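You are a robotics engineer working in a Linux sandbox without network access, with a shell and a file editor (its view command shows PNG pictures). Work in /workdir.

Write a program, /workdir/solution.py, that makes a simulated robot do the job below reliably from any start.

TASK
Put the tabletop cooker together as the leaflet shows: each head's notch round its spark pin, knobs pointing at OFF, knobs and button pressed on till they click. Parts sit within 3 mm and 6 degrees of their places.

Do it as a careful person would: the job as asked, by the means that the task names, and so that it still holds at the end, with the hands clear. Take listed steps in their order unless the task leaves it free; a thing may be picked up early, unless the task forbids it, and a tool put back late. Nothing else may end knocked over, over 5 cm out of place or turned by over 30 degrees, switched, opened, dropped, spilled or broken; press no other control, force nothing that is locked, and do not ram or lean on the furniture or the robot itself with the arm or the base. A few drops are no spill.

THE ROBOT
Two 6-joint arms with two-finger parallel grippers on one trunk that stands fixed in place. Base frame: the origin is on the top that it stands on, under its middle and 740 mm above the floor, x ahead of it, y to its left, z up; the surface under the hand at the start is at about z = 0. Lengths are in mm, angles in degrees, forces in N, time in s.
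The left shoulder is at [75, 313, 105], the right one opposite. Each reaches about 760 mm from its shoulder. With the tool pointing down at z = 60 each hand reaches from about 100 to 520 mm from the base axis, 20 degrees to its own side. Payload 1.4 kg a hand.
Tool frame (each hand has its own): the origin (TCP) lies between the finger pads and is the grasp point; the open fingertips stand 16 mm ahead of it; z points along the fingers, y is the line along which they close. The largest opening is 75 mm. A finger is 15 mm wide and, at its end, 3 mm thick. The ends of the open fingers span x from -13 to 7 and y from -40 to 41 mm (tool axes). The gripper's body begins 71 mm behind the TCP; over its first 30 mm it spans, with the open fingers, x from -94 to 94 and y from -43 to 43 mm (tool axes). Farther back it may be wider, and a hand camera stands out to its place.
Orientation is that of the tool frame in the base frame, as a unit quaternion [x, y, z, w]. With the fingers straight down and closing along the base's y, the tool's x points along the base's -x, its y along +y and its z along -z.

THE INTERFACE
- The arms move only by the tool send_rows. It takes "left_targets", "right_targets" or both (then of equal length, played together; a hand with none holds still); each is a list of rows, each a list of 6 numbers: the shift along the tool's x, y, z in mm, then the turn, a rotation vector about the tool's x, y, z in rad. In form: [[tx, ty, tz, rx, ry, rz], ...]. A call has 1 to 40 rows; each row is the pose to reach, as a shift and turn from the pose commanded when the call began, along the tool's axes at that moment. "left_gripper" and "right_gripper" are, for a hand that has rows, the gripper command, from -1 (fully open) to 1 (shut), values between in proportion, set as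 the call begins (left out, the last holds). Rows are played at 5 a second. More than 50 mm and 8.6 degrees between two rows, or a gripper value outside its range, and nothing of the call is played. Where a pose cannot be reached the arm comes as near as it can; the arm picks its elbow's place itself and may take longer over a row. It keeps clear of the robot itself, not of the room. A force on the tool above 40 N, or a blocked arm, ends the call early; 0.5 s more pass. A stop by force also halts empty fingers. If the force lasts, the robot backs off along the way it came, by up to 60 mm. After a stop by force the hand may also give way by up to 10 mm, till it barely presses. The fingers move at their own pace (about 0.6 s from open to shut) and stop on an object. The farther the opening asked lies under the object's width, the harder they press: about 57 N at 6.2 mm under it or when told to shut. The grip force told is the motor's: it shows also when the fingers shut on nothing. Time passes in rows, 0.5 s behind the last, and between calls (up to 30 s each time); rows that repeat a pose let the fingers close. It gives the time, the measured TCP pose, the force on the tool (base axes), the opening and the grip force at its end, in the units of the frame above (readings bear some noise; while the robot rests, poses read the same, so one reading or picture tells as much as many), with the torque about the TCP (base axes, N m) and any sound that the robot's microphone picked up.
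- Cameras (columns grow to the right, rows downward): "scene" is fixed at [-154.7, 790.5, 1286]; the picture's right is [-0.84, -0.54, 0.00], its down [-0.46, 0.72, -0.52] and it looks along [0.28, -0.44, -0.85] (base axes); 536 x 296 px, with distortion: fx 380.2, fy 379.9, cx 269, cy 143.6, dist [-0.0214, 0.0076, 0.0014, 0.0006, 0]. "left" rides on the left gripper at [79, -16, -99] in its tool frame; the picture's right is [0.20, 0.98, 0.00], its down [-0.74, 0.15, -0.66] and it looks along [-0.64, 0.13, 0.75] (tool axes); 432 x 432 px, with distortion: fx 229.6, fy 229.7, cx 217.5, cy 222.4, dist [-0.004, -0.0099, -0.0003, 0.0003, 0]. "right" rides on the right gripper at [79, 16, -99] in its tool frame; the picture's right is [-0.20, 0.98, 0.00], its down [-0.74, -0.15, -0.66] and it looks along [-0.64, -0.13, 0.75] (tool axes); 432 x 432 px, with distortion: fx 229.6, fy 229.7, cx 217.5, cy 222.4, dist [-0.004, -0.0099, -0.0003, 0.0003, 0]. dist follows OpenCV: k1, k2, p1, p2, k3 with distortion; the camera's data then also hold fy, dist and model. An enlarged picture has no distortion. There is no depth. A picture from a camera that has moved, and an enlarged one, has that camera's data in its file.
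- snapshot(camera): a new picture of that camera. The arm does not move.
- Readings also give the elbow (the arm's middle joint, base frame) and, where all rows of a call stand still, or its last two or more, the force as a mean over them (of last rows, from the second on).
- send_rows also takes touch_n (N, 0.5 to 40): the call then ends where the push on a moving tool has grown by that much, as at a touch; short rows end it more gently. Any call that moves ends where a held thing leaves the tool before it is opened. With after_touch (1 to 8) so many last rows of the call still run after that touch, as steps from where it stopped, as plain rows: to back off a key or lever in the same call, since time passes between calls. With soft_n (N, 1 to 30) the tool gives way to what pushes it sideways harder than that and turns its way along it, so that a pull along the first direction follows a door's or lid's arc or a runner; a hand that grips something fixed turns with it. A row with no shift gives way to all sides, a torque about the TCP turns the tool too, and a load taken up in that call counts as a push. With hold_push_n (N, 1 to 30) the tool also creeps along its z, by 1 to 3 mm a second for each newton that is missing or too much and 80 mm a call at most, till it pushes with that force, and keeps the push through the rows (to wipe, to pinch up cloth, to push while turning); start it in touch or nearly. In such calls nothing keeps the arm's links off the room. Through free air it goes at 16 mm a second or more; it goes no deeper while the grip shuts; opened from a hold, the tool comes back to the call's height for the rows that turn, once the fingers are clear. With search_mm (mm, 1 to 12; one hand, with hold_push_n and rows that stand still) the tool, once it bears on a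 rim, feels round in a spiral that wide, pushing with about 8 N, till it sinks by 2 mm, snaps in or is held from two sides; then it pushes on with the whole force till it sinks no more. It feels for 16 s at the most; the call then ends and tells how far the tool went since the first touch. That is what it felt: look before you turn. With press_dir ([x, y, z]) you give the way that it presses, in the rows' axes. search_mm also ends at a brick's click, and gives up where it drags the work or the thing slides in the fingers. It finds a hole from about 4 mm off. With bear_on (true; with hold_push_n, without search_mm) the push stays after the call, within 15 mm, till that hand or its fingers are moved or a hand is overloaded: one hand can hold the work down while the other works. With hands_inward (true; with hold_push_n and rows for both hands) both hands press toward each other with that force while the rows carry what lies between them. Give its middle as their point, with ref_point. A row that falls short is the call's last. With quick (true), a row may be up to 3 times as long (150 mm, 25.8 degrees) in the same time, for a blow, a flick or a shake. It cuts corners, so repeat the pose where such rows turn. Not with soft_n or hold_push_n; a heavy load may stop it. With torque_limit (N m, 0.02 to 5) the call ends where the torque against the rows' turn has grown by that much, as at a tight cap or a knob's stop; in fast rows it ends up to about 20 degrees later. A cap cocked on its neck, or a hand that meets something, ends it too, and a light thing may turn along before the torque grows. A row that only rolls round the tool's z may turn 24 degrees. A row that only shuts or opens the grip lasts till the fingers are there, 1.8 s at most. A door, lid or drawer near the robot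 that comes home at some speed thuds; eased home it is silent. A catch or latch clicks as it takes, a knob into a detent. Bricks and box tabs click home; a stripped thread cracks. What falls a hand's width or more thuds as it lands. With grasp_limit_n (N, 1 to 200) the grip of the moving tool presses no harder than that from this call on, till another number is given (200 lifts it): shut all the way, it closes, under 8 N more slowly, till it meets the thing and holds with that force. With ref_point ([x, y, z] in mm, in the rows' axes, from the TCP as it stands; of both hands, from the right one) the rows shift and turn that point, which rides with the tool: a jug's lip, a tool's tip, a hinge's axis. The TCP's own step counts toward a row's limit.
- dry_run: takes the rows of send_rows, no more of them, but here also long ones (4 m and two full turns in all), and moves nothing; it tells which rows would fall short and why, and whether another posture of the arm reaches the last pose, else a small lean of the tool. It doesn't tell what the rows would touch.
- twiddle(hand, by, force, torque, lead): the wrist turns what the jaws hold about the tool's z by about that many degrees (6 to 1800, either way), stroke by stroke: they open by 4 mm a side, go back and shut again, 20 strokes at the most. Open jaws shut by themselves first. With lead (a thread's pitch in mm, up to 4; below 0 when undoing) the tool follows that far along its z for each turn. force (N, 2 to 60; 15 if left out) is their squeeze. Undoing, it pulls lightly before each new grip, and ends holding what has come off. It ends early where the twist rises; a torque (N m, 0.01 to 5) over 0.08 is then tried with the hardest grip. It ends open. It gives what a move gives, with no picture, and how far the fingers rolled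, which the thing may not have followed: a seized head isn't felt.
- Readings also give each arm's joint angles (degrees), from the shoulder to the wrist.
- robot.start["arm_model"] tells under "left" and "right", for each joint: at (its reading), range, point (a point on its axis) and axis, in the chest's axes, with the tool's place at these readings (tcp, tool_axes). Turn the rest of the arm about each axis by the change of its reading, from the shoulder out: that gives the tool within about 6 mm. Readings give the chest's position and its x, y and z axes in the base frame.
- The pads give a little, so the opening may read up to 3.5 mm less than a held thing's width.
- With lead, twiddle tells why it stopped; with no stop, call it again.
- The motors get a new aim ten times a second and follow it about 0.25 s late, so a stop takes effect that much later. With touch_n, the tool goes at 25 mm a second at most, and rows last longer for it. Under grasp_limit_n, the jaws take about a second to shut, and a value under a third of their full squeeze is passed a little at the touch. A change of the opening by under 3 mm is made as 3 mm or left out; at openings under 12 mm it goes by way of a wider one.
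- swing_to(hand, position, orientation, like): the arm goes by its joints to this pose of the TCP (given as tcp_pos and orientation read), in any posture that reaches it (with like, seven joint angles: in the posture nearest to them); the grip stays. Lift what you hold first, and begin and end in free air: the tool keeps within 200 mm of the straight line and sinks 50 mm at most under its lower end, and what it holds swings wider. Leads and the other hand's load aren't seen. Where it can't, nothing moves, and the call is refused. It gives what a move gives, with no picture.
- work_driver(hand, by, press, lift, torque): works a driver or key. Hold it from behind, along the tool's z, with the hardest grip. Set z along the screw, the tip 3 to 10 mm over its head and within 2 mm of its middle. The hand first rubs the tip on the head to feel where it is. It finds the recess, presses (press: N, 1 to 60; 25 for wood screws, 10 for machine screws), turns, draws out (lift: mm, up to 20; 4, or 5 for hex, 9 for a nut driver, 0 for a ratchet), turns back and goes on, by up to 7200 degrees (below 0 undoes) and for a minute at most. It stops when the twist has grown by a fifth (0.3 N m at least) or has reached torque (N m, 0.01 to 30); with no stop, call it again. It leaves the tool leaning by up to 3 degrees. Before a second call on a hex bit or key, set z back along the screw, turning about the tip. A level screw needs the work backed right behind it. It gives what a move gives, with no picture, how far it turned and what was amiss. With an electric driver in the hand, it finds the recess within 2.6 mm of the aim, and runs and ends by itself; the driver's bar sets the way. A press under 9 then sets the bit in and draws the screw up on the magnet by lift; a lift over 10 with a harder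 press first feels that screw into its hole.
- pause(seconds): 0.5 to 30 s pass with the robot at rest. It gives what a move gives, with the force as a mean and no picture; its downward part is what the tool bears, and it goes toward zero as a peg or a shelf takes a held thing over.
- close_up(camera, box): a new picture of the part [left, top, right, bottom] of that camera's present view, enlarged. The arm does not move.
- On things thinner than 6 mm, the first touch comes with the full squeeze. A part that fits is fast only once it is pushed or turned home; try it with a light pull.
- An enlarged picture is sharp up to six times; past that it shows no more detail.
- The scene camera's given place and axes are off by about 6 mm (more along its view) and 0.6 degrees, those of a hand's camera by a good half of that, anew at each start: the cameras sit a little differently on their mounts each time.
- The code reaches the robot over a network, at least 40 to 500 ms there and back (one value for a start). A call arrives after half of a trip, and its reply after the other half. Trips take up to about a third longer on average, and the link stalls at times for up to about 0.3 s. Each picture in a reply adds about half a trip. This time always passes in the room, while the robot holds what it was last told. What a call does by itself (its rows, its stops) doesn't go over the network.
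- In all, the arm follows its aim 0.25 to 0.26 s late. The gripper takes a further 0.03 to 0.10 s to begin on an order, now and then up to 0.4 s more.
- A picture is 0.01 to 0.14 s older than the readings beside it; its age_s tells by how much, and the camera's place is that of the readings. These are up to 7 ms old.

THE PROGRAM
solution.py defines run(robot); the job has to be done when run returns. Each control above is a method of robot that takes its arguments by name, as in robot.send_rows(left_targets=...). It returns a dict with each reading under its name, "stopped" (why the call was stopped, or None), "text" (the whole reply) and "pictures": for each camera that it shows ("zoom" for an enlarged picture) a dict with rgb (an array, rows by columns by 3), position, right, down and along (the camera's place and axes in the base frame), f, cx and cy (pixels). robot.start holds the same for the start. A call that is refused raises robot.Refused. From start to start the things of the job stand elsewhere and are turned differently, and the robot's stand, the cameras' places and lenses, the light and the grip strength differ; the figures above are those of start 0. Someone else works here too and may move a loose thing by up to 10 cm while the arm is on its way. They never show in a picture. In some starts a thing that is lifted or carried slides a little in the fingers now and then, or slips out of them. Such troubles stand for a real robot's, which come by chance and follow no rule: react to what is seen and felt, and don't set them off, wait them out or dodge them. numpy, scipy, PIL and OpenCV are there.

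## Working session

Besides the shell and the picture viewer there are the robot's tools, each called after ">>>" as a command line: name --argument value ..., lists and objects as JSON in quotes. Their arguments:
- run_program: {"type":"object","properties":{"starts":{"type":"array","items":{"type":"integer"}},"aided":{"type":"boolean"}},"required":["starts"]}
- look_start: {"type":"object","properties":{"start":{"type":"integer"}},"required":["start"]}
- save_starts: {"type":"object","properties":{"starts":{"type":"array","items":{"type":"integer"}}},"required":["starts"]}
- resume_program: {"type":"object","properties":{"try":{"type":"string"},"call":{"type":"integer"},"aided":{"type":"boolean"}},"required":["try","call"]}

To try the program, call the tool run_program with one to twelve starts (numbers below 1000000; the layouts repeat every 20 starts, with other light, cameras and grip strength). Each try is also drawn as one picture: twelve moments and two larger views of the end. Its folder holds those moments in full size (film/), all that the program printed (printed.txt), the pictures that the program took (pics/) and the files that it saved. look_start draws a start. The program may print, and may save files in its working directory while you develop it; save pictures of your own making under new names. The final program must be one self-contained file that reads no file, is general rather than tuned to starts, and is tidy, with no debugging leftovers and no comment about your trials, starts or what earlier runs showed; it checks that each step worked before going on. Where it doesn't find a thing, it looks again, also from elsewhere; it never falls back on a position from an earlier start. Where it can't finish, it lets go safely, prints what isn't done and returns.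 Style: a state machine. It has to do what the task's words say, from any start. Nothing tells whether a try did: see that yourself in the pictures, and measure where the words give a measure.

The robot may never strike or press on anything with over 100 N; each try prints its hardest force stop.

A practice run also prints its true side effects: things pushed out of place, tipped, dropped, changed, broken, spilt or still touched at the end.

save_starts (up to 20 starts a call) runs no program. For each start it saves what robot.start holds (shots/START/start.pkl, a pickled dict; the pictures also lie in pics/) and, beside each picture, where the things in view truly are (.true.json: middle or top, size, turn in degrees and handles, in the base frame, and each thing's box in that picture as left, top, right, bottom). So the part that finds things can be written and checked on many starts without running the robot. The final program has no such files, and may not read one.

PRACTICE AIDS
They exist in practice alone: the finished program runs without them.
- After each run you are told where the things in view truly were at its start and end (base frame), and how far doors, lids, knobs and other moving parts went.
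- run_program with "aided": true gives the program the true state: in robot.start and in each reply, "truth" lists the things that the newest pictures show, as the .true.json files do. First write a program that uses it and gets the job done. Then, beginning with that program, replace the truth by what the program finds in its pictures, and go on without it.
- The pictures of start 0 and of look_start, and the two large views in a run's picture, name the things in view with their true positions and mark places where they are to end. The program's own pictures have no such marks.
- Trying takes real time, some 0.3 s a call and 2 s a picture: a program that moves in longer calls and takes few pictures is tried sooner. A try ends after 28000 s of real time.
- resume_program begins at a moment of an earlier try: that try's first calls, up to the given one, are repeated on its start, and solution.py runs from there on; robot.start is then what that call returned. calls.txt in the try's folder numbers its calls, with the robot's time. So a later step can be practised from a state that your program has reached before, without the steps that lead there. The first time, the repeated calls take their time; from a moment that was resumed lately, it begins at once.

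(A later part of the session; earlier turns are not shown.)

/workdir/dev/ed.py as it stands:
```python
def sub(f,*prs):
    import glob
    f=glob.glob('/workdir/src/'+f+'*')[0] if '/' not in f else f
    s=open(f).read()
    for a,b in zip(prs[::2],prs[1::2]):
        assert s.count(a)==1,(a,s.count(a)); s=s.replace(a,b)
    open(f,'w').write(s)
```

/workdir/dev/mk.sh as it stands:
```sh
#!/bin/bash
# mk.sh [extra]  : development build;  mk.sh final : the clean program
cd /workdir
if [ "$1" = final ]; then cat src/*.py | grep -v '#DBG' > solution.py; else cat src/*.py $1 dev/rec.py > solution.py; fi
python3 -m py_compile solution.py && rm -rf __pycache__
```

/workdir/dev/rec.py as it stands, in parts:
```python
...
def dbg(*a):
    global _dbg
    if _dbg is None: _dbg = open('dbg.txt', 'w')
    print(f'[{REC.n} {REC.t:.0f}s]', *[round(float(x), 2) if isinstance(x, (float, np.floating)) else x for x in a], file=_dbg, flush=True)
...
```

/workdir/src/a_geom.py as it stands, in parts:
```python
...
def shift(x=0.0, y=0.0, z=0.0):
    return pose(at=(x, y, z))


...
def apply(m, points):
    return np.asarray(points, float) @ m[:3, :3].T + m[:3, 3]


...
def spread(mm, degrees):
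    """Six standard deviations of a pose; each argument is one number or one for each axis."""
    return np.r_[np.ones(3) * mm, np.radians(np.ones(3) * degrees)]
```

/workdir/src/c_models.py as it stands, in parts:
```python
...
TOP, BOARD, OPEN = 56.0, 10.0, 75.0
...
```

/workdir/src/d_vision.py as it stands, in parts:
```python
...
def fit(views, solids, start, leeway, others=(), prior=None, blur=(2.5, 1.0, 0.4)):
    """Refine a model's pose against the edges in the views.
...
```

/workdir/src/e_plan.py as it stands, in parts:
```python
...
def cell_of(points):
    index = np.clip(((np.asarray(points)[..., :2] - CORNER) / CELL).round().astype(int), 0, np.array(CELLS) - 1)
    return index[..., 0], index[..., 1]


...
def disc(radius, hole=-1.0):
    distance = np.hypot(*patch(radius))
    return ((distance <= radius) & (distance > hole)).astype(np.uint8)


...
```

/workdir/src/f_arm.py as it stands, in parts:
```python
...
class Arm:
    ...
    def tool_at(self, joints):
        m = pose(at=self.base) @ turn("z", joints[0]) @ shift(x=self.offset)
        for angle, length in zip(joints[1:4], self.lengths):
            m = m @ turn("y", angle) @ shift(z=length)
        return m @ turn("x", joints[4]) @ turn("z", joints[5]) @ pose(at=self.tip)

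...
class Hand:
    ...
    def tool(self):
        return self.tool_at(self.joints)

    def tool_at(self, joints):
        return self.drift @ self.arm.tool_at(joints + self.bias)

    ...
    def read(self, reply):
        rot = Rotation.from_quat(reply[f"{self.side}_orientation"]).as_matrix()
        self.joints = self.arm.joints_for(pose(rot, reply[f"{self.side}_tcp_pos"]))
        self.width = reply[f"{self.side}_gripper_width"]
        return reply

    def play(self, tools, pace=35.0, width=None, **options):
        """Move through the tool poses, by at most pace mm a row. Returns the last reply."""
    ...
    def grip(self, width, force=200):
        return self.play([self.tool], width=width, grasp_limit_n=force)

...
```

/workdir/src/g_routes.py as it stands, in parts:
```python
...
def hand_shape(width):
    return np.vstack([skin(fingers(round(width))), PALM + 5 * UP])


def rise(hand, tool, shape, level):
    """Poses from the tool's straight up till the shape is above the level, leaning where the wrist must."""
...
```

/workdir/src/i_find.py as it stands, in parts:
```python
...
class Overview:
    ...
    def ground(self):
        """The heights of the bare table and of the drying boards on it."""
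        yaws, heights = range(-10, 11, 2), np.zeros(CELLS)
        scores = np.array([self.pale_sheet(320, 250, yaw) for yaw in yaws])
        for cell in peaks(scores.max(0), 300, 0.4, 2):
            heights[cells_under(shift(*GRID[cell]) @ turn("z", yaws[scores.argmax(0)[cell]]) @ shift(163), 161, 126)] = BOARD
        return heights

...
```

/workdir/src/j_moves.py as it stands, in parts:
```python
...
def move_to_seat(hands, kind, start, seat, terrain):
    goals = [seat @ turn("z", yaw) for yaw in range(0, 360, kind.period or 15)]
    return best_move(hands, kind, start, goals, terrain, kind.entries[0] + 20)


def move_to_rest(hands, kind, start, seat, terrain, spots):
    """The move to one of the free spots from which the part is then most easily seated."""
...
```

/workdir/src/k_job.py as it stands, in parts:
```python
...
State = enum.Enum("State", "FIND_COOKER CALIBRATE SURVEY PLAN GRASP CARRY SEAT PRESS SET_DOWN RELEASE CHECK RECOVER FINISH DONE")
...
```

```bash
cd /workdir && grep -v "==" runs/010_start2/dbg.txt | sed 's/np.float[0-9]*//g; s/  */ /g' | cut -c1-170 | tail -n +12
```

```text
[35 48s] calib right (373.6 91.8 51.3 y4.7 t0.9) 0.74 1106
[37 48s] mount right [-4.6 -1.7 7.5 -0.1 0.6 -0.3] 0.57 1526
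[37 48s] joints [ 0.2 -0.4 0.3 1.2 0.4 -1.8 0.2 -0.2 -0.6 -0.1 -0.1 0.5 -0.4 0.9 1.4 -0.2 0.2 -2.1] (373.0 87.8 56.0 y2.8 t0.0) miss 3.45
[69 86s] examine drip ring (200.0 -338.0 9.0 y0.0 t0.0) [((0.93), '(202.7 -338.9 7.6 y-0.0 t0.6)'), ((0.93), '(202.7 -338.9 7.6 y-0.1 t0.6)')]
[71 89s] examine drip ring (230.0 458.0 9.0 y0.0 t0.0) [((0.84), '(231.7 459.6 9.6 y0.0 t1.5)'), ((0.84), '(231.7 459.6 9.6 y0.0 t1.5)')]
[73 92s] examine burner head (416.0 314.0 9.0 y0.0 t0.0) [((0.92), '(413.0 313.4 9.7 y-24.9 t0.7)'), ((0.92), '(413.0 313.5 9.7 y-24.9 t0.7)')]
[75 95s] examine burner head (384.0 -164.0 9.0 y0.0 t0.0) [((0.9), '(381.3 -164.0 8.8 y21.6 t0.3)'), ((0.9), '(381.3 -164.0 8.8 y21.6 t0.3)')]
[77 98s] examine flame ring (334.0 314.0 9.0 y0.0 t0.0) [((0.83), '(333.4 314.1 8.6 y0.1 t0.7)'), ((0.82), '(333.4 314.1 8.6 y-0.2 t0.7)')]
[79 101s] examine flame ring (358.0 -278.0 9.0 y0.0 t0.0) [((0.81), '(359.0 -280.2 7.7 y-0.0 t0.5)'), ((0.81), '(358.9 -280.2 7.7 y0.1 t0.5)')]
[81 104s] examine lid (218.0 -154.0 9.0 y0.0 t0.0) [((0.91), '(222.4 -151.0 6.8 y0.1 t0.2)'), ((0.91), '(222.4 -151.0 6.8 y-0.0 t0.2)')]
[83 106s] again [((0.91), '(222.4 -151.0 6.8 y0.1 t0.2)'), ((0.91), '(222.4 -151.0 6.8 y-0.0 t0.2)'), ((0.91), '(222.4 -151.0 6.8 y-0.0 t0.2)'), ((0.91), '(222.4 -151.0 6
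[85 108s] examine lid (250.0 316.0 9.0 y0.0 t0.0) [((0.91), '(253.6 313.5 6.8 y-0.0 t1.1)'), ((0.91), '(253.6 313.5 6.8 y-0.0 t1.0)')]
[87 110s] again [((0.91), '(253.6 313.5 6.8 y-0.0 t1.1)'), ((0.91), '(253.6 313.5 6.8 y-0.0 t1.0)'), ((0.91), '(253.6 313.5 6.8 y0.0 t1.0)'), ((0.91), '(253.6 313.5 6.8 y
[89 116s] examine pan support (460.0 -324.0 9.0 y84.0 t0.0) [((0.86), '(456.9 -323.2 2.2 y88.5 t3.4)'), ((0.86), '(456.9 -323.2 2.2 y88.5 t3.4)')]
[91 121s] examine pan support (444.0 450.0 9.0 y6.0 t0.0) [((0.86), '(437.9 445.0 8.3 y7.3 t0.9)'), ((0.86), '(437.9 445.0 8.3 y7.3 t0.9)')]
[93 126s] examine knob (544.0 396.0 9.0 y0.0 t0.0) [((0.78), '(556.9 393.3 0.9 y4.4 t0.7)'), ((0.78), '(557.0 393.3 0.9 y4.4 t0.7)')]
[95 129s] examine knob (454.0 -172.0 9.0 y0.0 t0.0) [((0.89), '(460.1 -169.7 10.7 y-3.5 t0.2)'), ((0.89), '(460.1 -169.7 10.7 y-3.5 t0.2)')]
[97 132s] examine spark button (324.0 474.0 9.0 y0.0 t0.0) [((0.89), '(323.8 471.7 9.3 y0.2 t1.2)'), ((0.89), '(323.8 471.7 9.3 y-0.0 t1.2)')]
[97 132s] plan drip ring 0 (202.7 -338.9 7.6 y-0.0 t0.6) right cost 1.93 1.93 grasp (35.1 39.8 21.4 y-45.0 t165.0) goal (416.7 11.8 56.0 y92.8 t0.0) [[0.0, -21.0, 128.0, 
[101 138s] pre [-0. -1.8 0.7 -0.6 0.3 0. ] 0.8 237
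[105 142s] at [ 0.8 -0.4 0.8 0.2 -0.1 -0. ]
[106 143s] width 2.7 57.1
[110 147s] sight drip ring (40.2 -79.2 41.9 y89.1 t0.3) 0.76 205 | cooker [-0.3 0.5 0.5 -0. -0.1 0. ] 0.74 889
[110 147s] held [ 0.8 0.6 -0.3 0.3 0.1 -0. ] way [ -0.2 1.2 -41.9 0.3 0.1 0. ] 2.7
[113 149s] sight drip ring (38.6 -75.9 28.5 y89.9 t0.2) 0.77 205 | cooker [ 0.8 -0.4 0.7 0.1 -0.1 -0.1] 0.72 944
[113 149s] held [-0.1 0.4 -0. 0.1 -0. 0.1] way [ 1.5 -2. -28.5 0.2 -0. 0. ] 2.7
[116 151s] sight drip ring (39.7 -78.0 27.6 y89.6 t0.3) 0.76 205 | cooker [ 0.8 -0.7 0.6 0.1 -0. -0.1] 0.72 931
[116 151s] held [0. 0. 0.1 0. 0. 0.1] way [ 0.3 0.1 -27.6 0.2 0.2 0. ] 2.7
[119 153s] sight drip ring (41.1 -78.3 2.8 y89.9 t0.3) 0.75 199 | cooker [ 0.4 -0.6 0.6 0.1 -0. -0.1] 0.68 1002
[119 153s] held [-0. -0. 0. 0. 0. -0.] way [-1.2 0.2 -2.8 0.2 -0.2 -0. ] 2.7
[122 155s] sight drip ring (41.1 -78.4 6.3 y89.8 t0.2) 0.74 204 | cooker [-0.1 0.1 0.6 0.1 -0. -0.1] 0.67 1015
[122 155s] held [-0. -0. -0. 0.1 0.1 0.1] way [-1.1 0.3 -6.3 0.1 -0.2 -0. ] 2.7
[125 157s] sight drip ring (40.1 -79.3 4.2 y89.6 t0.1) 0.75 203 | cooker [-0.7 0.5 0.6 0.1 -0.1 0. ] 0.67 1019
[125 157s] held [-0. 0. -0.1 0. -0. 0.1] way [-0.2 1.3 -4.2 -0. -0.1 -0. ] 2.7
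[128 158s] sight drip ring (40.5 -77.5 8.2 y89.5 t0.4) 0.73 203 | cooker [-0.9 0.7 0.7 0.1 -0.1 0.1] 0.67 1022
[128 158s] held [ 0. -0. 0.1 0. 0. 0. ] way [-0.5 -0.5 -8.2 -0.3 0.2 -0. ] 2.7
[129 160s] lowered [ 0.7 -1.1 -1.6 0.5 -0.3 -0.2] [3.7, 4.2, 3.0] []
[131 160s] sight drip ring (40.4 -77.7 -0.5 y89.4 t0.7) 0.78 190 | cooker [-0.8 0.4 0.3 0.1 0. 0.1] 0.63 1095
[131 160s] held [-0.2 -0.1 -0.5 0.5 0.1 -0. ] way [-0.4 -0.3 0.5 -0.1 0.7 0. ] 2.7
[139 167s] sight drip ring (39.9 -78.4 -0.9 y0.2 t0.2) 0.83 246 | cooker [ 0.6 -1.2 -0.8 -0.1 -0.3 -0.2] 0.68 1242
[139 167s] CHECK drip ring 0 [-0.1 -0.4 -0.9 0.2 0.1 0.2] 0.83
[139 167s] plan drip ring 1 (231.7 459.6 9.6 y0.0 t1.5) left cost 0.4 0.4 grasp (-45.9 26.5 20.5 y0.0 t180.0) goal (409.1 167.6 56.0 y-57.2 t0.0) [[57.0, 2.0, 110.0, 66.0
[143 171s] pre [-0.1 -0.7 -0.9 -0.3 0.5 0. ] 0.76 232
[145 174s] at [ 0. 0.4 -0.4 -0.3 -0. -0.5]
[146 174s] width 2.9 56.7
[151 182s] sight drip ring (40.2 78.2 38.4 y-60.1 t1.4) 0.8 215 | cooker [-2.2 0.1 -1.2 0.6 0.2 -0.2] 0.65 644
[151 182s] held [-2.3 1.1 0.5 0.1 -0.6 -0.2] way [ -0.3 0.3 -38.4 0.5 1.4 0. ] 2.9
[154 184s] sight drip ring (41.6 80.5 30.0 y-59.8 t0.8) 0.76 217 | cooker [-2.6 -1. -2.2 1.6 0.7 -0.3] 0.58 590
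[154 184s] held [-0.1 -0.2 -0.1 -0. -0. -0.1] way [ -1.9 -1.8 -30.1 0.8 0.3 -0. ] 2.9
[157 186s] sight drip ring (40.0 79.9 29.8 y-59.5 t0.2) 0.74 217 | cooker [-3. -0.9 -1.9 1.5 0.7 -0.3] 0.6 600
[157 186s] held [-0. 0.1 0.1 -0. 0. -0. ] way [ -0.3 -1.1 -29.8 -0.1 -0.1 -0. ] 2.9
[160 188s] sight drip ring (40.1 79.1 4.1 y-59.3 t1.9) 0.74 215 | cooker [-3.2 -1.2 -3.3 1.4 -0.9 -0.6] 0.59 566
[160 188s] held [-0. -0.2 0.2 -0. -0. 0. ] way [ 0. -1. -4.1 -0.3 -1.9 -0. ] 2.9
[163 190s] sight drip ring (39.7 77.4 2.9 y-59.6 t0.8) 0.75 215 | cooker [-2.4 -0.4 -3.1 0.9 -1.1 -0.5] 0.52 563
[163 190s] held [-0. 0.8 -0.1 -0. 0.1 -0.1] way [ 0.4 0.7 -2.8 -0.8 -0.4 -0. ] 2.9
[166 192s] sight drip ring (39.6 76.4 5.4 y-59.6 t0.5) 0.76 215 | cooker [-1.1 0.3 -3.8 1.7 -1.5 -0.1] 0.59 567
[166 192s] held [ 0.1 -0.6 -0.1 -0.1 -0. -0.1] way [ 0.5 1.8 -5.3 0.5 -0.2 0. ] 2.9
[169 193s] sight drip ring (39.7 77.3 5.8 y-59.6 t1.0) 0.75 215 | cooker [-1.4 0.2 -4.5 2.3 -1.6 -0.1] 0.59 565
[169 193s] held [ 0.1 -0.1 0. 0. 0. -0.1] way [ 0.4 0.9 -5.7 0.9 -0.3 0. ] 2.9
[172 195s] sight drip ring (40.4 79.9 5.4 y-59.5 t0.4) 0.76 216 | cooker [-1.9 -0.3 -4.2 2. -1.4 -0.2] 0.55 556
[172 195s] held [-0.2 0.1 0.1 0. -0.1 -0.1] way [-0.2 -1.8 -5.5 -0. 0.4 0. ] 2.9
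[175 197s] sight drip ring (41.2 79.3 9.4 y-59.4 t0.4) 0.76 215 | cooker [-2.3 -0.9 -4.9 2.2 -1.4 -0.3] 0.56 562
[175 197s] held [ 0.1 -0. -0.1 -0. 0. -0.1] way [-0.9 -1. -9.4 0.1 0.3 0. ] 2.9
[176 199s] lowered [ 1.4 0.2 -2.7 -0.1 -0.5 -0.1] [3.5, 0.5, 3.4] []
[178 199s] sight drip ring (40.4 78.0 -0.5 y-59.4 t2.7) 0.71 195 | cooker [-2.2 -1.1 -5.6 2.5 -1.9 -0.4] 0.57 698
[178 199s] held [ 0.7 -0.4 -1.8 1.7 1.5 0.1] way [-0.4 0. 0.5 2.3 -1.5 0. ] 2.9
[185 205s] sight drip ring (40.4 78.2 -1.0 y0.2 t0.3) 0.76 243 | cooker [-0.9 -1.3 -0.4 0.2 -0.1 -0.2] 0.63 1167
[185 205s] CHECK drip ring 1 [ 0.4 0.2 -1. -0.3 0. 0.2] 0.76
[185 205s] plan burner head 0 (381.3 -164.0 8.8 y21.6 t0.3) right cost 5.27 5.27 grasp (-2.7 -1.0 19.9 y20.0 t165.0) goal (416.7 11.8 58.9 y2.8 t0.0) [[23.0, 15.0, 95.0, 
[190 212s] pre [-1. 2.4 -1.2 0.1 0.2 0. ] 0.83 282
[194 216s] at [ 1.1 0.1 1.5 -0.1 0.2 0.1]
[195 217s] width 56.7 57.1
[199 221s] sight burner head (41.1 -75.4 43.9 y1.5 t1.2) 0.77 234 | cooker [-0.4 -0.8 -0.7 -0.3 -0.2 0. ] 0.61 741
[199 221s] held [-0.2 0.1 0.2 -0.6 0. -1.3] way [ -0.8 -2.8 -41. -1.2 -0.1 -1.5] 56.7
[202 223s] sight burner head (38.8 -76.8 30.4 y-1.0 t0.9) 0.75 233 | cooker [ 0.4 -2.2 -0.3 -0.1 -0.1 -0.1] 0.68 570
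[202 223s] held [ 0.1 0.1 -0.2 0.2 -0. 0.7] way [ 1.3 -1.2 -27.5 0.9 0.4 1. ] 56.7
[205 225s] sight burner head (40.1 -78.3 27.0 y-0.8 t0.1) 0.74 233 | cooker [ 0.7 -2.1 -0. -0.1 -0.2 -0.1] 0.67 572
[205 225s] held [-0.3 0.1 -0.5 0.2 -0. 1.1] way [ -0. 0.3 -24.1 0. -0.1 0.8] 56.7
[208 226s] sight burner head (39.7 -77.9 14.8 y-0.2 t0.9) 0.76 233 | cooker [ 0.4 -1.9 -0. -0.1 -0.2 -0.1] 0.68 498
[208 226s] held [ 0.3 -0.1 0.4 -0. 0.3 0. ] way [ 0.3 -0.1 -11.9 0.3 -0.8 0.2] 56.7
[209 228s] lowered [-0. -0.7 -0.1 0.5 -0.3 0. ] [4.7, 4.8, 2.8] []
[211 228s] sight burner head (40.3 -77.9 3.5 y0.0 t0.9) 0.77 233 | cooker [-0.1 -1.7 -0.5 -0.1 -0.2 -0.1] 0.64 461
[211 228s] held [-0.1 -0. 0.1 0.1 -0.4 0. ] way [-0.3 -0.2 -0.6 -0.5 0.7 -0.1] 56.7
[218 234s] sight burner head (39.4 -78.3 3.6 y-0.3 t1.0) 0.8 309 | cooker [ 1.2 -1.3 -0.5 -0.3 0.1 0.1] 0.67 687
[218 234s] CHECK burner head 0 [-0.6 -0.3 0.7 0.5 -0.9 -0.3] 0.8
[218 234s] plan burner head 1 (413.0 313.4 9.7 y-24.9 t0.7) left cost 4.46 4.46 grasp (-0.0 -0.0 19.0 y0.0 t180.0) goal (409.1 167.6 58.9 y2.8 t0.0) [[2.0, 29.0, 76.0, 74
[225 243s] pre [-0. -1.4 -0.6 -0.1 0.2 0.1] 0.81 306
[227 245s] at [ 0.9 -0.4 0.5 -0.2 -0.3 0.1]
[228 246s] width 55.4 57.2
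[232 250s] sight burner head (41.8 79.7 45.4 y-0.3 t0.6) 0.73 269 | cooker [-2.2 -0.8 -1.3 0.7 -0.2 -0.3] 0.71 368
[232 250s] held [-0.9 -0.1 -0.7 -0.3 -0.4 0.1] way [ -1.6 -1.2 -42.6 0.5 0.4 0.3] 55.4
[235 252s] sight burner head (41.6 79.0 30.3 y0.3 t0.6) 0.76 269 | cooker [-2.6 -1.4 -0.9 0.5 0. -0.4] 0.67 449
[235 252s] held [-0.1 -0. -0.1 -0. -0.1 0.2] way [ -1.6 -0.8 -27.4 -0.4 0.5 -0.3] 55.4
[238 254s] sight burner head (40.5 78.0 28.5 y-0.0 t0.2) 0.71 269 | cooker [-2.8 -1.1 -0.9 0.4 0.1 -0.4] 0.63 469
[238 254s] held [ 0.1 -0.1 0.1 -0. -0. -0.2] way [ -0.5 0.2 -25.6 -0.1 0.2 0. ] 55.4
[241 256s] sight burner head (40.1 78.2 17.7 y-0.0 t0.2) 0.76 270 | cooker [-2.9 -1.1 -0.8 0.4 0.1 -0.3] 0.6 474
[241 256s] held [-0.2 0.1 -0.1 -0.1 0. 0. ] way [ -0.1 -0.2 -14.8 -0.2 0. 0. ] 55.4
[242 258s] lowered [ 1.4 0.4 0.1 0.2 -0. 0.2] [3.8, -1.9, 5.6] []
[244 258s] sight burner head (40.4 77.8 3.4 y-0.1 t0.3) 0.75 269 | cooker [-2.3 -0.9 -0.5 0.1 0.2 -0.2] 0.6 422
[244 258s] held [ 0.2 0. -0.1 0.1 0.1 0.1] way [-0.5 0.2 -0.5 -0.2 0.2 0.1] 55.4
[252 266s] sight burner head (40.6 78.1 3.7 y0.0 t0.4) 0.85 307 | cooker [-0.9 -1.2 -1. 0.2 -0.3 -0.1] 0.67 469
[252 266s] CHECK burner head 1 [ 0.6 0.1 0.8 -0.3 -0.3 0. ] 0.85
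[252 266s] plan flame ring 0 (359.0 -280.2 7.7 y-0.0 t0.5) right cost 4.03 4.03 grasp (-2.9 0.0 19.9 y0.0 t165.0) goal (416.7 11.8 73.0 y32.8 t0.0) [[4.0, 5.0, 107.0, 53.
[256 270s] pre [-0.1 1.2 -1.1 -0.2 0.1 -0. ] 0.87 232
[258 272s] at [-0.4 0. -0.2 0.1 -0.1 -0. ]
[259 273s] width 44.6 57.5
[264 280s] sight flame ring (41.7 -76.8 42.7 y30.0 t0.5) 0.84 187 | cooker [-0.2 -0.9 -0.4 -0.1 -0.1 -0.1] 0.74 416
[264 280s] held [-1.1 -0.4 -0.2 0. 0. 0.2] way [ -2.2 -1.6 -25.7 -0.4 0.3 -0. ] 44.6
[267 282s] sight flame ring (38.6 -77.0 24.8 y29.7 t0.9) 0.86 187 | cooker [ 0.4 -1.3 0.1 0.1 -0.3 -0.1] 0.71 422
[267 282s] held [ 0.3 0.5 -0.4 0.1 0.1 0. ] way [ 0.9 -1.3 -7.8 0.8 -0.4 0. ] 44.6
[270 284s] sight flame ring (38.2 -77.6 26.7 y29.7 t0.5) 0.83 187 | cooker [ 0.2 -1.2 -0.3 -0.2 0.1 -0.1] 0.69 372
[270 284s] held [ 0.2 0.9 0.2 -0.1 0. -0. ] way [ 1.2 -0.7 -9.7 -0.2 0.4 -0. ] 44.6
[273 286s] sight flame ring (40.7 -78.1 30.8 y29.9 t0.2) 0.82 187 | cooker [ 0.4 -1.7 -0.2 -0. -0.2 -0.1] 0.72 409
[273 286s] held [-0.1 -0.6 -0.3 0.1 -0. -0. ] way [ -1.3 -0.2 -13.8 -0.1 -0. -0. ] 44.6
[276 287s] sight flame ring (38.8 -78.9 23.1 y29.7 t0.3) 0.87 186 | cooker [ 0.1 -1.2 -0.2 -0.1 0. -0.1] 0.72 394
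[276 287s] held [ 0. 0.4 0.2 -0. 0.1 -0. ] way [ 0.5 0.6 -6.1 0.3 0. -0. ] 44.6
[277 289s] lowered [ 0.4 -1. -0.7 0.1 -0.1 -0. ] [-0.2, 0.6, 1.4] []
[279 289s] sight flame ring (40.2 -78.7 17.3 y29.7 t0.6) 0.85 171 | cooker [-0. -1.4 -0.6 -0.1 -0. -0.1] 0.72 374
[279 289s] held [-0.1 -0.7 -0.2 -0.2 -0.4 0.1] way [-0.8 0.4 -0.3 -0.4 0.4 -0. ] 44.6
[287 296s] sight flame ring (40.0 -78.6 17.0 y0.2 t0.3) 0.89 220 | cooker [ 0.8 -1.4 -0.4 -0.1 0. -0.2] 0.71 507
[287 296s] CHECK flame ring 0 [ 0. -0.6 0. 0.1 -0.3 0.2] 0.89
[287 296s] plan flame ring 1 (333.4 314.1 8.6 y0.1 t0.7) left cost 3.33 3.33 grasp (-0.9 0.0 19.4 y0.0 t175.0) goal (409.1 167.6 73.0 y-27.2 t0.0) [[2.0, 8.0, 104.0, 62.0
[292 303s] pre [ 0.3 -1.8 -0.8 -0.1 -0. -0. ] 0.84 242
[294 305s] at [-0.7 -0.2 -0.5 -0. -0. 0.2]
[295 306s] width 44.3 56.9
[297 310s] SETBACK the left arm stopped: stopped in row 6 (left hand): the held thing left the tool; the commanded pose is now the measured one
[301 314s] cpu 50.68
```

```bash
cd /workdir && cat > dev/v.sh <<'E'
#!/bin/bash
# v.sh START PATTERN [width]
d=$(ls -d /workdir/runs/*_start$1 | tail -1); grep -E "$2" $d/dbg.txt | sed 's/np.float[0-9]*//g; s/  */ /g; s/\.0,/,/g' | cut -c1-${3:-170}
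E
chmod +x dev/v.sh; dev/v.sh 17 "plan|CHECK |SETB|lowered|width|pre " 230 | head -32
```

```text
[97 138s] plan drip ring 0 (228.2 -319.3 6.4 y0.0 t1.3) right cost 1.09 1.09 grasp (12.7 -51.5 20.9 y15.0 t175.0) goal (387.5 7.6 56.0 y-11.0 t0.0) [[-15, -13, 123, 63, 1, -32.0], [38, 35, 53, 83, 5, 32.0]]
[102 144s] pre [ 0.3 2. -0.8 0. 0.1 -0. ] 0.89 235
[106 149s] width 2.0 56.9
[126 165s] lowered [-0.1 0.1 -0.9 0.3 -0.4 -0. ] [2.3, 1.7, 1.3] []
[135 172s] CHECK drip ring 0 [-0. -0.2 -1. 0.2 0.2 0. ] 0.89
[135 172s] plan drip ring 1 (247.6 487.4 11.5 y0.1 t1.4) left cost 0.48 0.48 grasp (26.5 -45.9 20.5 y0.0 t180.0) goal (376.6 163.3 56.0 y-56.0 t0.0) [[35, 8, 103, 65, 1, 5.0], [-31, 24, 72, 80, 3, -5.0]]
[139 176s] pre [ 1.2 -0.1 -0.4 -0.5 -0. 0. ] 0.81 229
[143 180s] width 3.2 57.1
[158 196s] lowered [ 0.4 0.1 -2. -0.1 -0.1 -0.1] [3.7, -1.5, 5.4] []
[167 202s] CHECK drip ring 1 [ 0.1 -0. -0.9 0.7 -0.5 0.3] 0.85
[167 202s] plan burner head 0 (402.2 -183.3 7.4 y21.3 t0.7) right cost 4.81 4.81 grasp (-1.8 -0.6 19.7 y20.0 t170.0) goal (387.5 7.6 58.9 y4.0 t0.0) [[22, 19, 88, 59, -0, -21.0], [45, 40, 46, 82, 6, 19.0]]
[172 210s] pre [ 0.5 1.7 -1.2 0.3 0. -0.1] 0.86 309
[177 215s] width 56.8 57.6
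[197 230s] lowered [-1.6 1. 0.4 0.4 -0.1 -0.1] [2.2, 3.7, 2.6] []
[206 236s] CHECK burner head 0 [ 0.5 -0.6 0.8 0.4 0. -0.1] 0.88
[206 236s] plan burner head 1 (422.3 334.0 10.8 y-179.1 t0.7) left cost 6.41 6.41 grasp (-0.0 0.0 19.0 y0.0 t180.0) goal (376.6 163.3 58.9 y4.0 t0.0) [[14, 19, 90, 67, 2, -97.0], [-28, 21, 76, 80, 3, 38.0]]
[212 246s] pre [-1.3 -0.3 -1.4 0.6 0.9 0.2] 0.72 306
[216 251s] width 56.4 56.3
[230 268s] lowered [-0.4 0.5 -0.5 0. -0.5 0.1] [2.4, -2.2, 4.2] []
[239 274s] CHECK burner head 1 [-0.6 -0.5 0.8 -0.4 -1.1 0.2] 0.83
[239 274s] SETBACK no hand can take the flame ring
[270 310s] SETBACK no hand can take the flame ring
[300 346s] SETBACK no hand can take the flame ring
[330 383s] SETBACK no hand can take the flame ring
[360 419s] SETBACK no hand can take the flame ring
[390 455s] SETBACK no hand can take the flame ring
```

View /workdir/runs/010_start17/film.png

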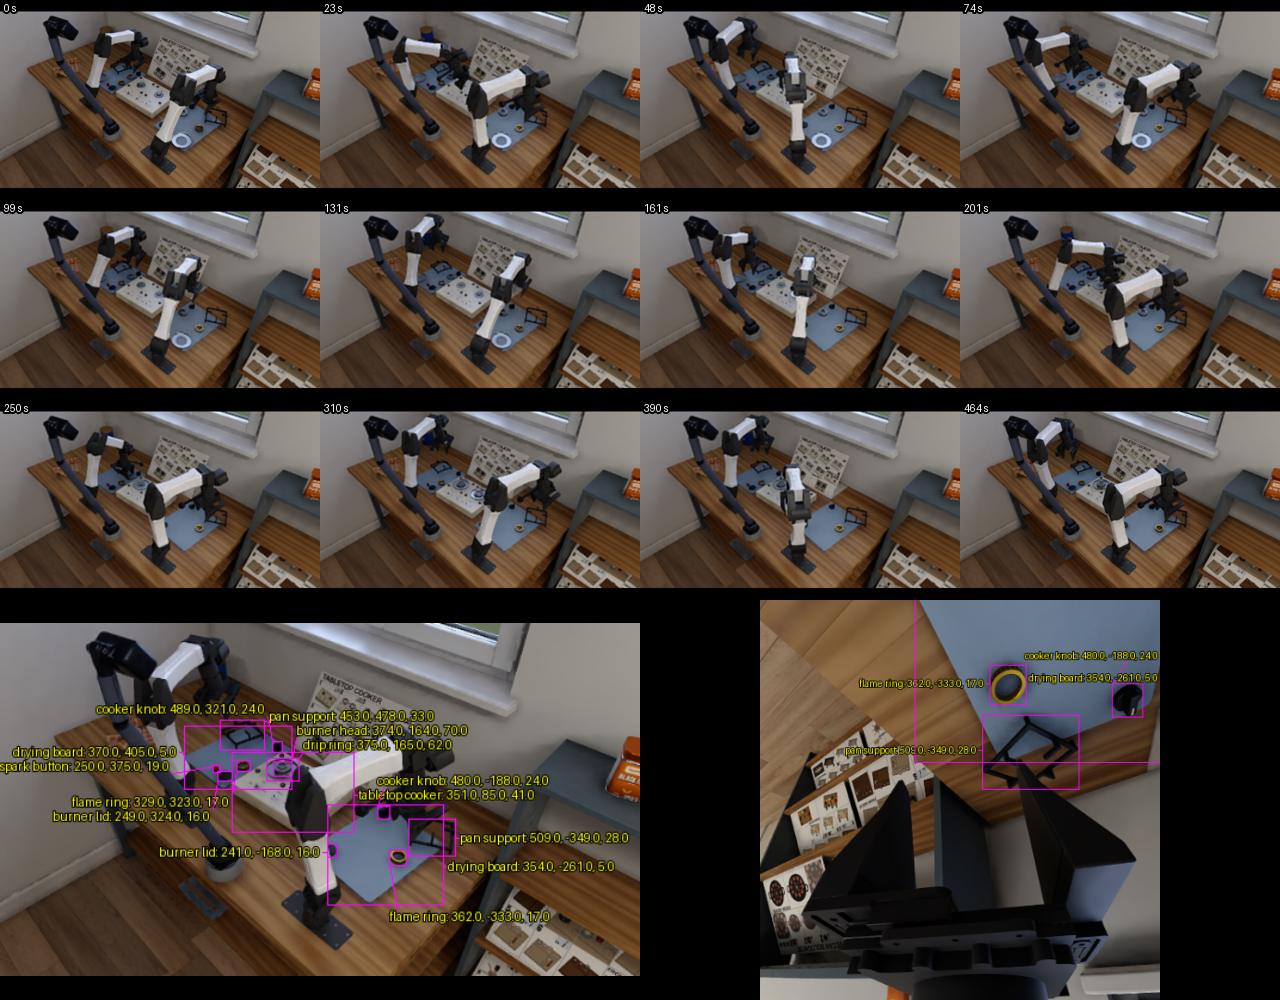

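```bash
cd /workdir/dev && python3 - <<'E'
from ed import sub
sub('f_','''    def play(self, tools, pace=35.0, width=None, **options):
        """Move through the tool poses, by at most pace mm a row. Returns the last reply."""
        track = [self.joints]
''','''    def play(self, tools, pace=35.0, gain=1.0, width=None, **options):
        """Move through the tool poses, by at most pace mm a row. Returns the last reply.

        The soft joints rest beside their aim; gain is the share of that gap that the move makes up for.
        """
        track = [self.aim + gain * (self.joints - self.aim)]
''','''            if reply["stopped"]:
                break
        return reply

    def move(self, tools, pace=35.0, **options):
        """Move through free air."""
        stopped = self.play(tools, pace, **options)["stopped"]
''','''            if reply["stopped"]:
                break
        self.aim = self.joints if reply["stopped"] or "hold_push_n" in options else track[-1]
        return reply

    def move(self, tools, pace=35.0, gain=1.0, **options):
        """A move that nothing should stop."""
        stopped = self.play(tools, pace, gain, **options)["stopped"]
''','''        for _ in range(tries):
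            self.move([tool], pace)
''','''        for _ in range(tries):
            self.move([tool], pace, 0.7)
''','shift(z=4) @ tool, tool], 8)','shift(z=4) @ tool,\n                   shift(z=1.5) @ tool, tool], 8, 0.5)',
'return self.play([self.tool], width=width, grasp_limit_n=force)','return self.play([self.tool_at(self.aim)], gain=0, width=width, grasp_limit_n=force)',
'''        self.read(robot.start)
''','''        self.read(robot.start)
        self.aim = self.joints
''')
sub('d_','others=(), blur=(3.0, 2.0, 1.0, 0.4)):','others=(), blur=(3.0, 2.0, 1.0, 0.4), prior=None):','fit(views, solids, start, leeway, others, blur=blur) for','fit(views, solids, start, leeway, others, prior, blur) for')
sub('c_','BURNERS, 0.0, (24.6, 2.9)','BURNERS, -0.9, (25.5, 3.8)','BURNERS, 2.9, (21.7, 12.8)','BURNERS, 3.6, (21.7, 12.8)')
sub('k_','spread(4, 0.7), seated + [(kind.solids, guess)], blur)[0]','spread(4, 0.2), seated + [(kind.solids, guess)],\n                         blur, self.cooker)[0]',
'''        self.move = direct = move_to_seat(bench.hands, kind, self.part.pose, seat, terrain)''','''        start = rested(kind, self.part.pose, bench.ground)
        self.move = direct = move_to_seat(bench.hands, kind, start, seat, terrain)''','move_to_rest(bench.hands, kind, self.part.pose,','move_to_rest(bench.hands, kind, start,',
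'''                if len(kind.entries) > 1:
                    hand.move([shift(z=kind.entries[-1] + z) @ home for z in (8, 2.5)], 5)
''','''                if len(kind.entries) > 1:
                    hand.move([shift(z=kind.entries[-1] + z) @ home for z in (9, 4, 2.5)], 5, 0.5)
''','hand.play([shift(z=-6) @ home], 3)','hand.move([shift(z=-6) @ home], 3, 0.6)',
'hand.play([shift(z=4) @ hand.tool])','hand.move([hand.tool], gain=0)',
'hand.play([shift(z=left + 6) @ hand.tool])','hand.move([shift(z=3) @ hand.tool], gain=0)',
'hand.play([shift(z=max(0, hand.tool[2, 3] - home[2, 3] + 4)) @ hand.tool])','hand.move([hand.tool], gain=0)',
'''hand.play([hand.tool] * 10, hold_push_n''','''hand.play([hand.tool_at(hand.aim)] * 10, gain=0, hold_push_n''',
'''        if self.held is not None:
            return State.FINISH
''','''        if self.held is not None:
            hand = self.move.hand
            if hand.width > 1:
                return State.FINISH
            self.held = None
            hand.move(rise(hand, hand.tool, hand_shape(OPEN), 130)[1:] or [hand.tool])
        for hand in self.bench.hands:
            hand.grip(OPEN)
''')
sub('j_','''def free_spots(''','''def rested(kind, where, ground):
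    """The pose of a part that was seen a little too low, raised to the ground."""
    points = apply(where, kind.skin)
    sunk = (cv2.erode(ground, disc(8))[cell_of(points)] - points[:, 2]).max()
    return shift(z=np.clip(sunk, 0, 7)) @ where


def free_spots(''')
sub('g_','(-30, 240, 220, 15), (-20','(-30, 240, 220, 15), (-58, 240, 220, 15), (-20')
E
./mk.sh
```

```text
(no output)
```

>>> run_program --starts '[2,17,1]' --aided true

```text
start 2: the program ran to its end; ended at 565 s after 557 calls; force stops 0; side effects: none; picture: runs/011_start2/film.png
truly, at the start (base frame, mm): tabletop cooker middle [381.0, 87.0, 41.0], turned -88.0 degrees; drip ring middle [234.0, 459.0, 16.0], turned -90.0 degrees; burner head middle [413.0, 312.0, 20.0], turned -115.0 degrees; flame ring middle [333.0, 312.0, 17.0], turned -90.0 degrees; burner lid middle [253.0, 312.0, 16.0], turned -90.0 degrees; pan support middle [438.0, 442.0, 33.0], turned -173.0 degrees; drip ring middle [204.0, -339.0, 16.0], turned 53.0 degrees; burner head middle [380.0, -163.0, 20.0], turned -69.0 degrees; flame ring middle [358.0, -279.0, 17.0], turned -4.0 degrees; burner lid middle [220.0, -152.0, 16.0], turned -94.0 degrees; pan support middle [457.0, -323.0, 28.0], turned -92.0 degrees; cooker knob middle [557.0, 393.0, 14.0], turned -86.0 degrees; cooker knob middle [459.0, -169.0, 24.0], turned -94.0 degrees; spark button middle [325.0, 471.0, 19.0], turned -38.0 degrees; drying board middle [334.0, -243.0, 5.0], turned -94.0 degrees; drying board middle [373.0, 395.0, 5.0], turned -90.0 degrees
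truly, at the end (base frame, mm): tabletop cooker middle [381.0, 87.0, 41.0], turned -88.0 degrees; drip ring middle [406.0, 166.0, 62.0], turned -145.0 degrees; burner head middle [406.0, 166.0, 70.0], turned -88.0 degrees; flame ring middle [406.0, 166.0, 81.0], turned -117.0 degrees; burner lid middle [405.0, 166.0, 88.0], turned -118.0 degrees; pan support middle [406.0, 166.0, 79.0], turned -178.0 degrees; drip ring middle [412.0, 10.0, 62.0], turned 147.0 degrees; burner head middle [412.0, 11.0, 70.0], turned -94.0 degrees; flame ring middle [412.0, 11.0, 81.0], turned 29.0 degrees; burner lid middle [413.0, 10.0, 88.0], turned -61.0 degrees; pan support middle [413.0, 10.0, 79.0], turned -88.0 degrees; cooker knob middle [288.0, 161.0, 72.0], turned -88.0 degrees; cooker knob middle [294.0, 6.0, 72.0], turned -87.0 degrees; spark button middle [291.0, 84.0, 67.0], turned -111.0 degrees; drying board middle [373.0, 395.0, 5.0], turned -90.0 degrees; drying board middle [334.0, -243.0, 5.0], turned -94.0 degrees
The cooker is put together.

start 17: the program ran to its end; ended at 638 s after 613 calls; force stops 0; side effects: none; picture: runs/011_start17/film.png
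truly, at the start (base frame, mm): tabletop cooker middle [351.0, 85.0, 41.0], turned -87.0 degrees; drip ring middle [253.0, 488.0, 16.0], turned -67.0 degrees; burner head middle [424.0, 334.0, 20.0], turned 91.0 degrees; flame ring middle [329.0, 323.0, 17.0], turned -91.0 degrees; burner lid middle [249.0, 324.0, 16.0], turned -91.0 degrees; pan support middle [453.0, 478.0, 33.0], turned -10.0 degrees; drip ring middle [227.0, -315.0, 16.0], turned -12.0 degrees; burner head middle [401.0, -181.0, 20.0], turned -70.0 degrees; flame ring middle [362.0, -333.0, 17.0], turned 23.0 degrees; burner lid middle [241.0, -168.0, 16.0], turned -95.0 degrees; pan support middle [509.0, -349.0, 28.0], turned 29.0 degrees; cooker knob middle [489.0, 321.0, 24.0], turned -91.0 degrees; cooker knob middle [480.0, -188.0, 24.0], turned -95.0 degrees; spark button middle [250.0, 375.0, 19.0], turned 90.0 degrees; drying board middle [354.0, -261.0, 5.0], turned -95.0 degrees; drying board middle [370.0, 405.0, 5.0], turned -91.0 degrees
truly, at the end (base frame, mm): tabletop cooker middle [351.0, 85.0, 41.0], turned -87.0 degrees; drip ring middle [375.0, 165.0, 62.0], turned -126.0 degrees; burner head middle [374.0, 165.0, 70.0], turned -87.0 degrees; flame ring middle [373.0, 165.0, 81.0], turned -117.0 degrees; burner lid middle [373.0, 164.0, 88.0], turned -162.0 degrees; pan support middle [374.0, 164.0, 79.0], turned -86.0 degrees; drip ring middle [384.0, 9.0, 62.0], turned -21.0 degrees; burner head middle [384.0, 8.0, 70.0], turned -86.0 degrees; flame ring middle [385.0, 8.0, 81.0], turned 57.0 degrees; burner lid middle [385.0, 8.0, 88.0], turned -91.0 degrees; pan support middle [384.0, 9.0, 79.0], turned 4.0 degrees; cooker knob middle [257.0, 157.0, 72.0], turned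 -87.0 degrees; cooker knob middle [266.0, 2.0, 72.0], turned -86.0 degrees; spark button middle [262.0, 80.0, 67.0], turned 18.0 degrees; drying board middle [370.0, 405.0, 5.0], turned -91.0 degrees; drying board middle [354.0, -261.0, 5.0], turned -95.0 degrees
The cooker is put together.

start 1: the program ran to its end; ended at 586 s after 506 calls; force stops 0; side effects: none; picture: runs/011_start1/film.png
truly, at the start (base frame, mm): tabletop cooker middle [344.0, 76.0, 41.0], turned -92.0 degrees; drip ring middle [311.0, 485.0, 16.0], turned 101.0 degrees; burner head middle [413.0, 312.0, 20.0], turned -115.0 degrees; flame ring middle [313.0, 329.0, 17.0], turned 77.0 degrees; burner lid middle [208.0, 295.0, 14.0], turned 27.0 degrees; pan support middle [483.0, 528.0, 28.0], turned 93.0 degrees; drip ring middle [283.0, -338.0, 16.0], turned -27.0 degrees; burner head middle [413.0, -152.0, 20.0], turned -65.0 degrees; flame ring middle [324.0, -153.0, 17.0], turned 57.0 degrees; burner lid middle [216.0, -163.0, 16.0], turned 124.0 degrees; pan support middle [466.0, -363.0, 28.0], turned 159.0 degrees; cooker knob middle [484.0, 332.0, 24.0], turned -100.0 degrees; cooker knob middle [493.0, -152.0, 24.0], turned -90.0 degrees; spark button middle [304.0, 387.0, 19.0], turned 24.0 degrees; drying board middle [373.0, -235.0, 5.0], turned -90.0 degrees; drying board middle [373.0, 395.0, 5.0], turned -90.0 degrees
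truly, at the end (base frame, mm): tabletop cooker middle [344.0, 76.0, 41.0], turned -92.0 degrees; drip ring middle [375.0, 152.0, 62.0], turned 41.0 degrees; burner head middle [375.0, 152.0, 70.0], turned -92.0 degrees; flame ring middle [375.0, 152.0, 81.0], turned 44.0 degrees; burner lid middle [208.0, 295.0, 14.0], turned 27.0 degrees; pan support middle [483.0, 528.0, 28.0], turned 93.0 degrees; drip ring middle [369.0, -4.0, 62.0], turned 12.0 degrees; burner head middle [369.0, -4.0, 70.0], turned -92.0 degrees; flame ring middle [370.0, -5.0, 81.0], turned 68.0 degrees; burner lid middle [370.0, -5.0, 88.0], turned 137.0 degrees; pan support middle [466.0, -363.0, 28.0], turned 159.0 degrees; cooker knob middle [484.0, 332.0, 24.0], turned -100.0 degrees; cooker knob middle [493.0, -152.0, 24.0], turned -90.0 degrees; spark button middle [304.0, 387.0, 19.0], turned 23.0 degrees; drying board middle [373.0, 395.0, 5.0], turned -90.0 degrees; drying board middle [373.0, -235.0, 5.0], turned -90.0 degrees
PLAN: no hand can take the lid
PLAN: no hand can take the lid
PLAN: no hand can take the lid
PLAN: no hand can take the lid
PLAN: no hand can take the lid
PLAN: no hand can take the lid
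Not fitted: lid, pan support, pan support, knob, knob, spark button
```

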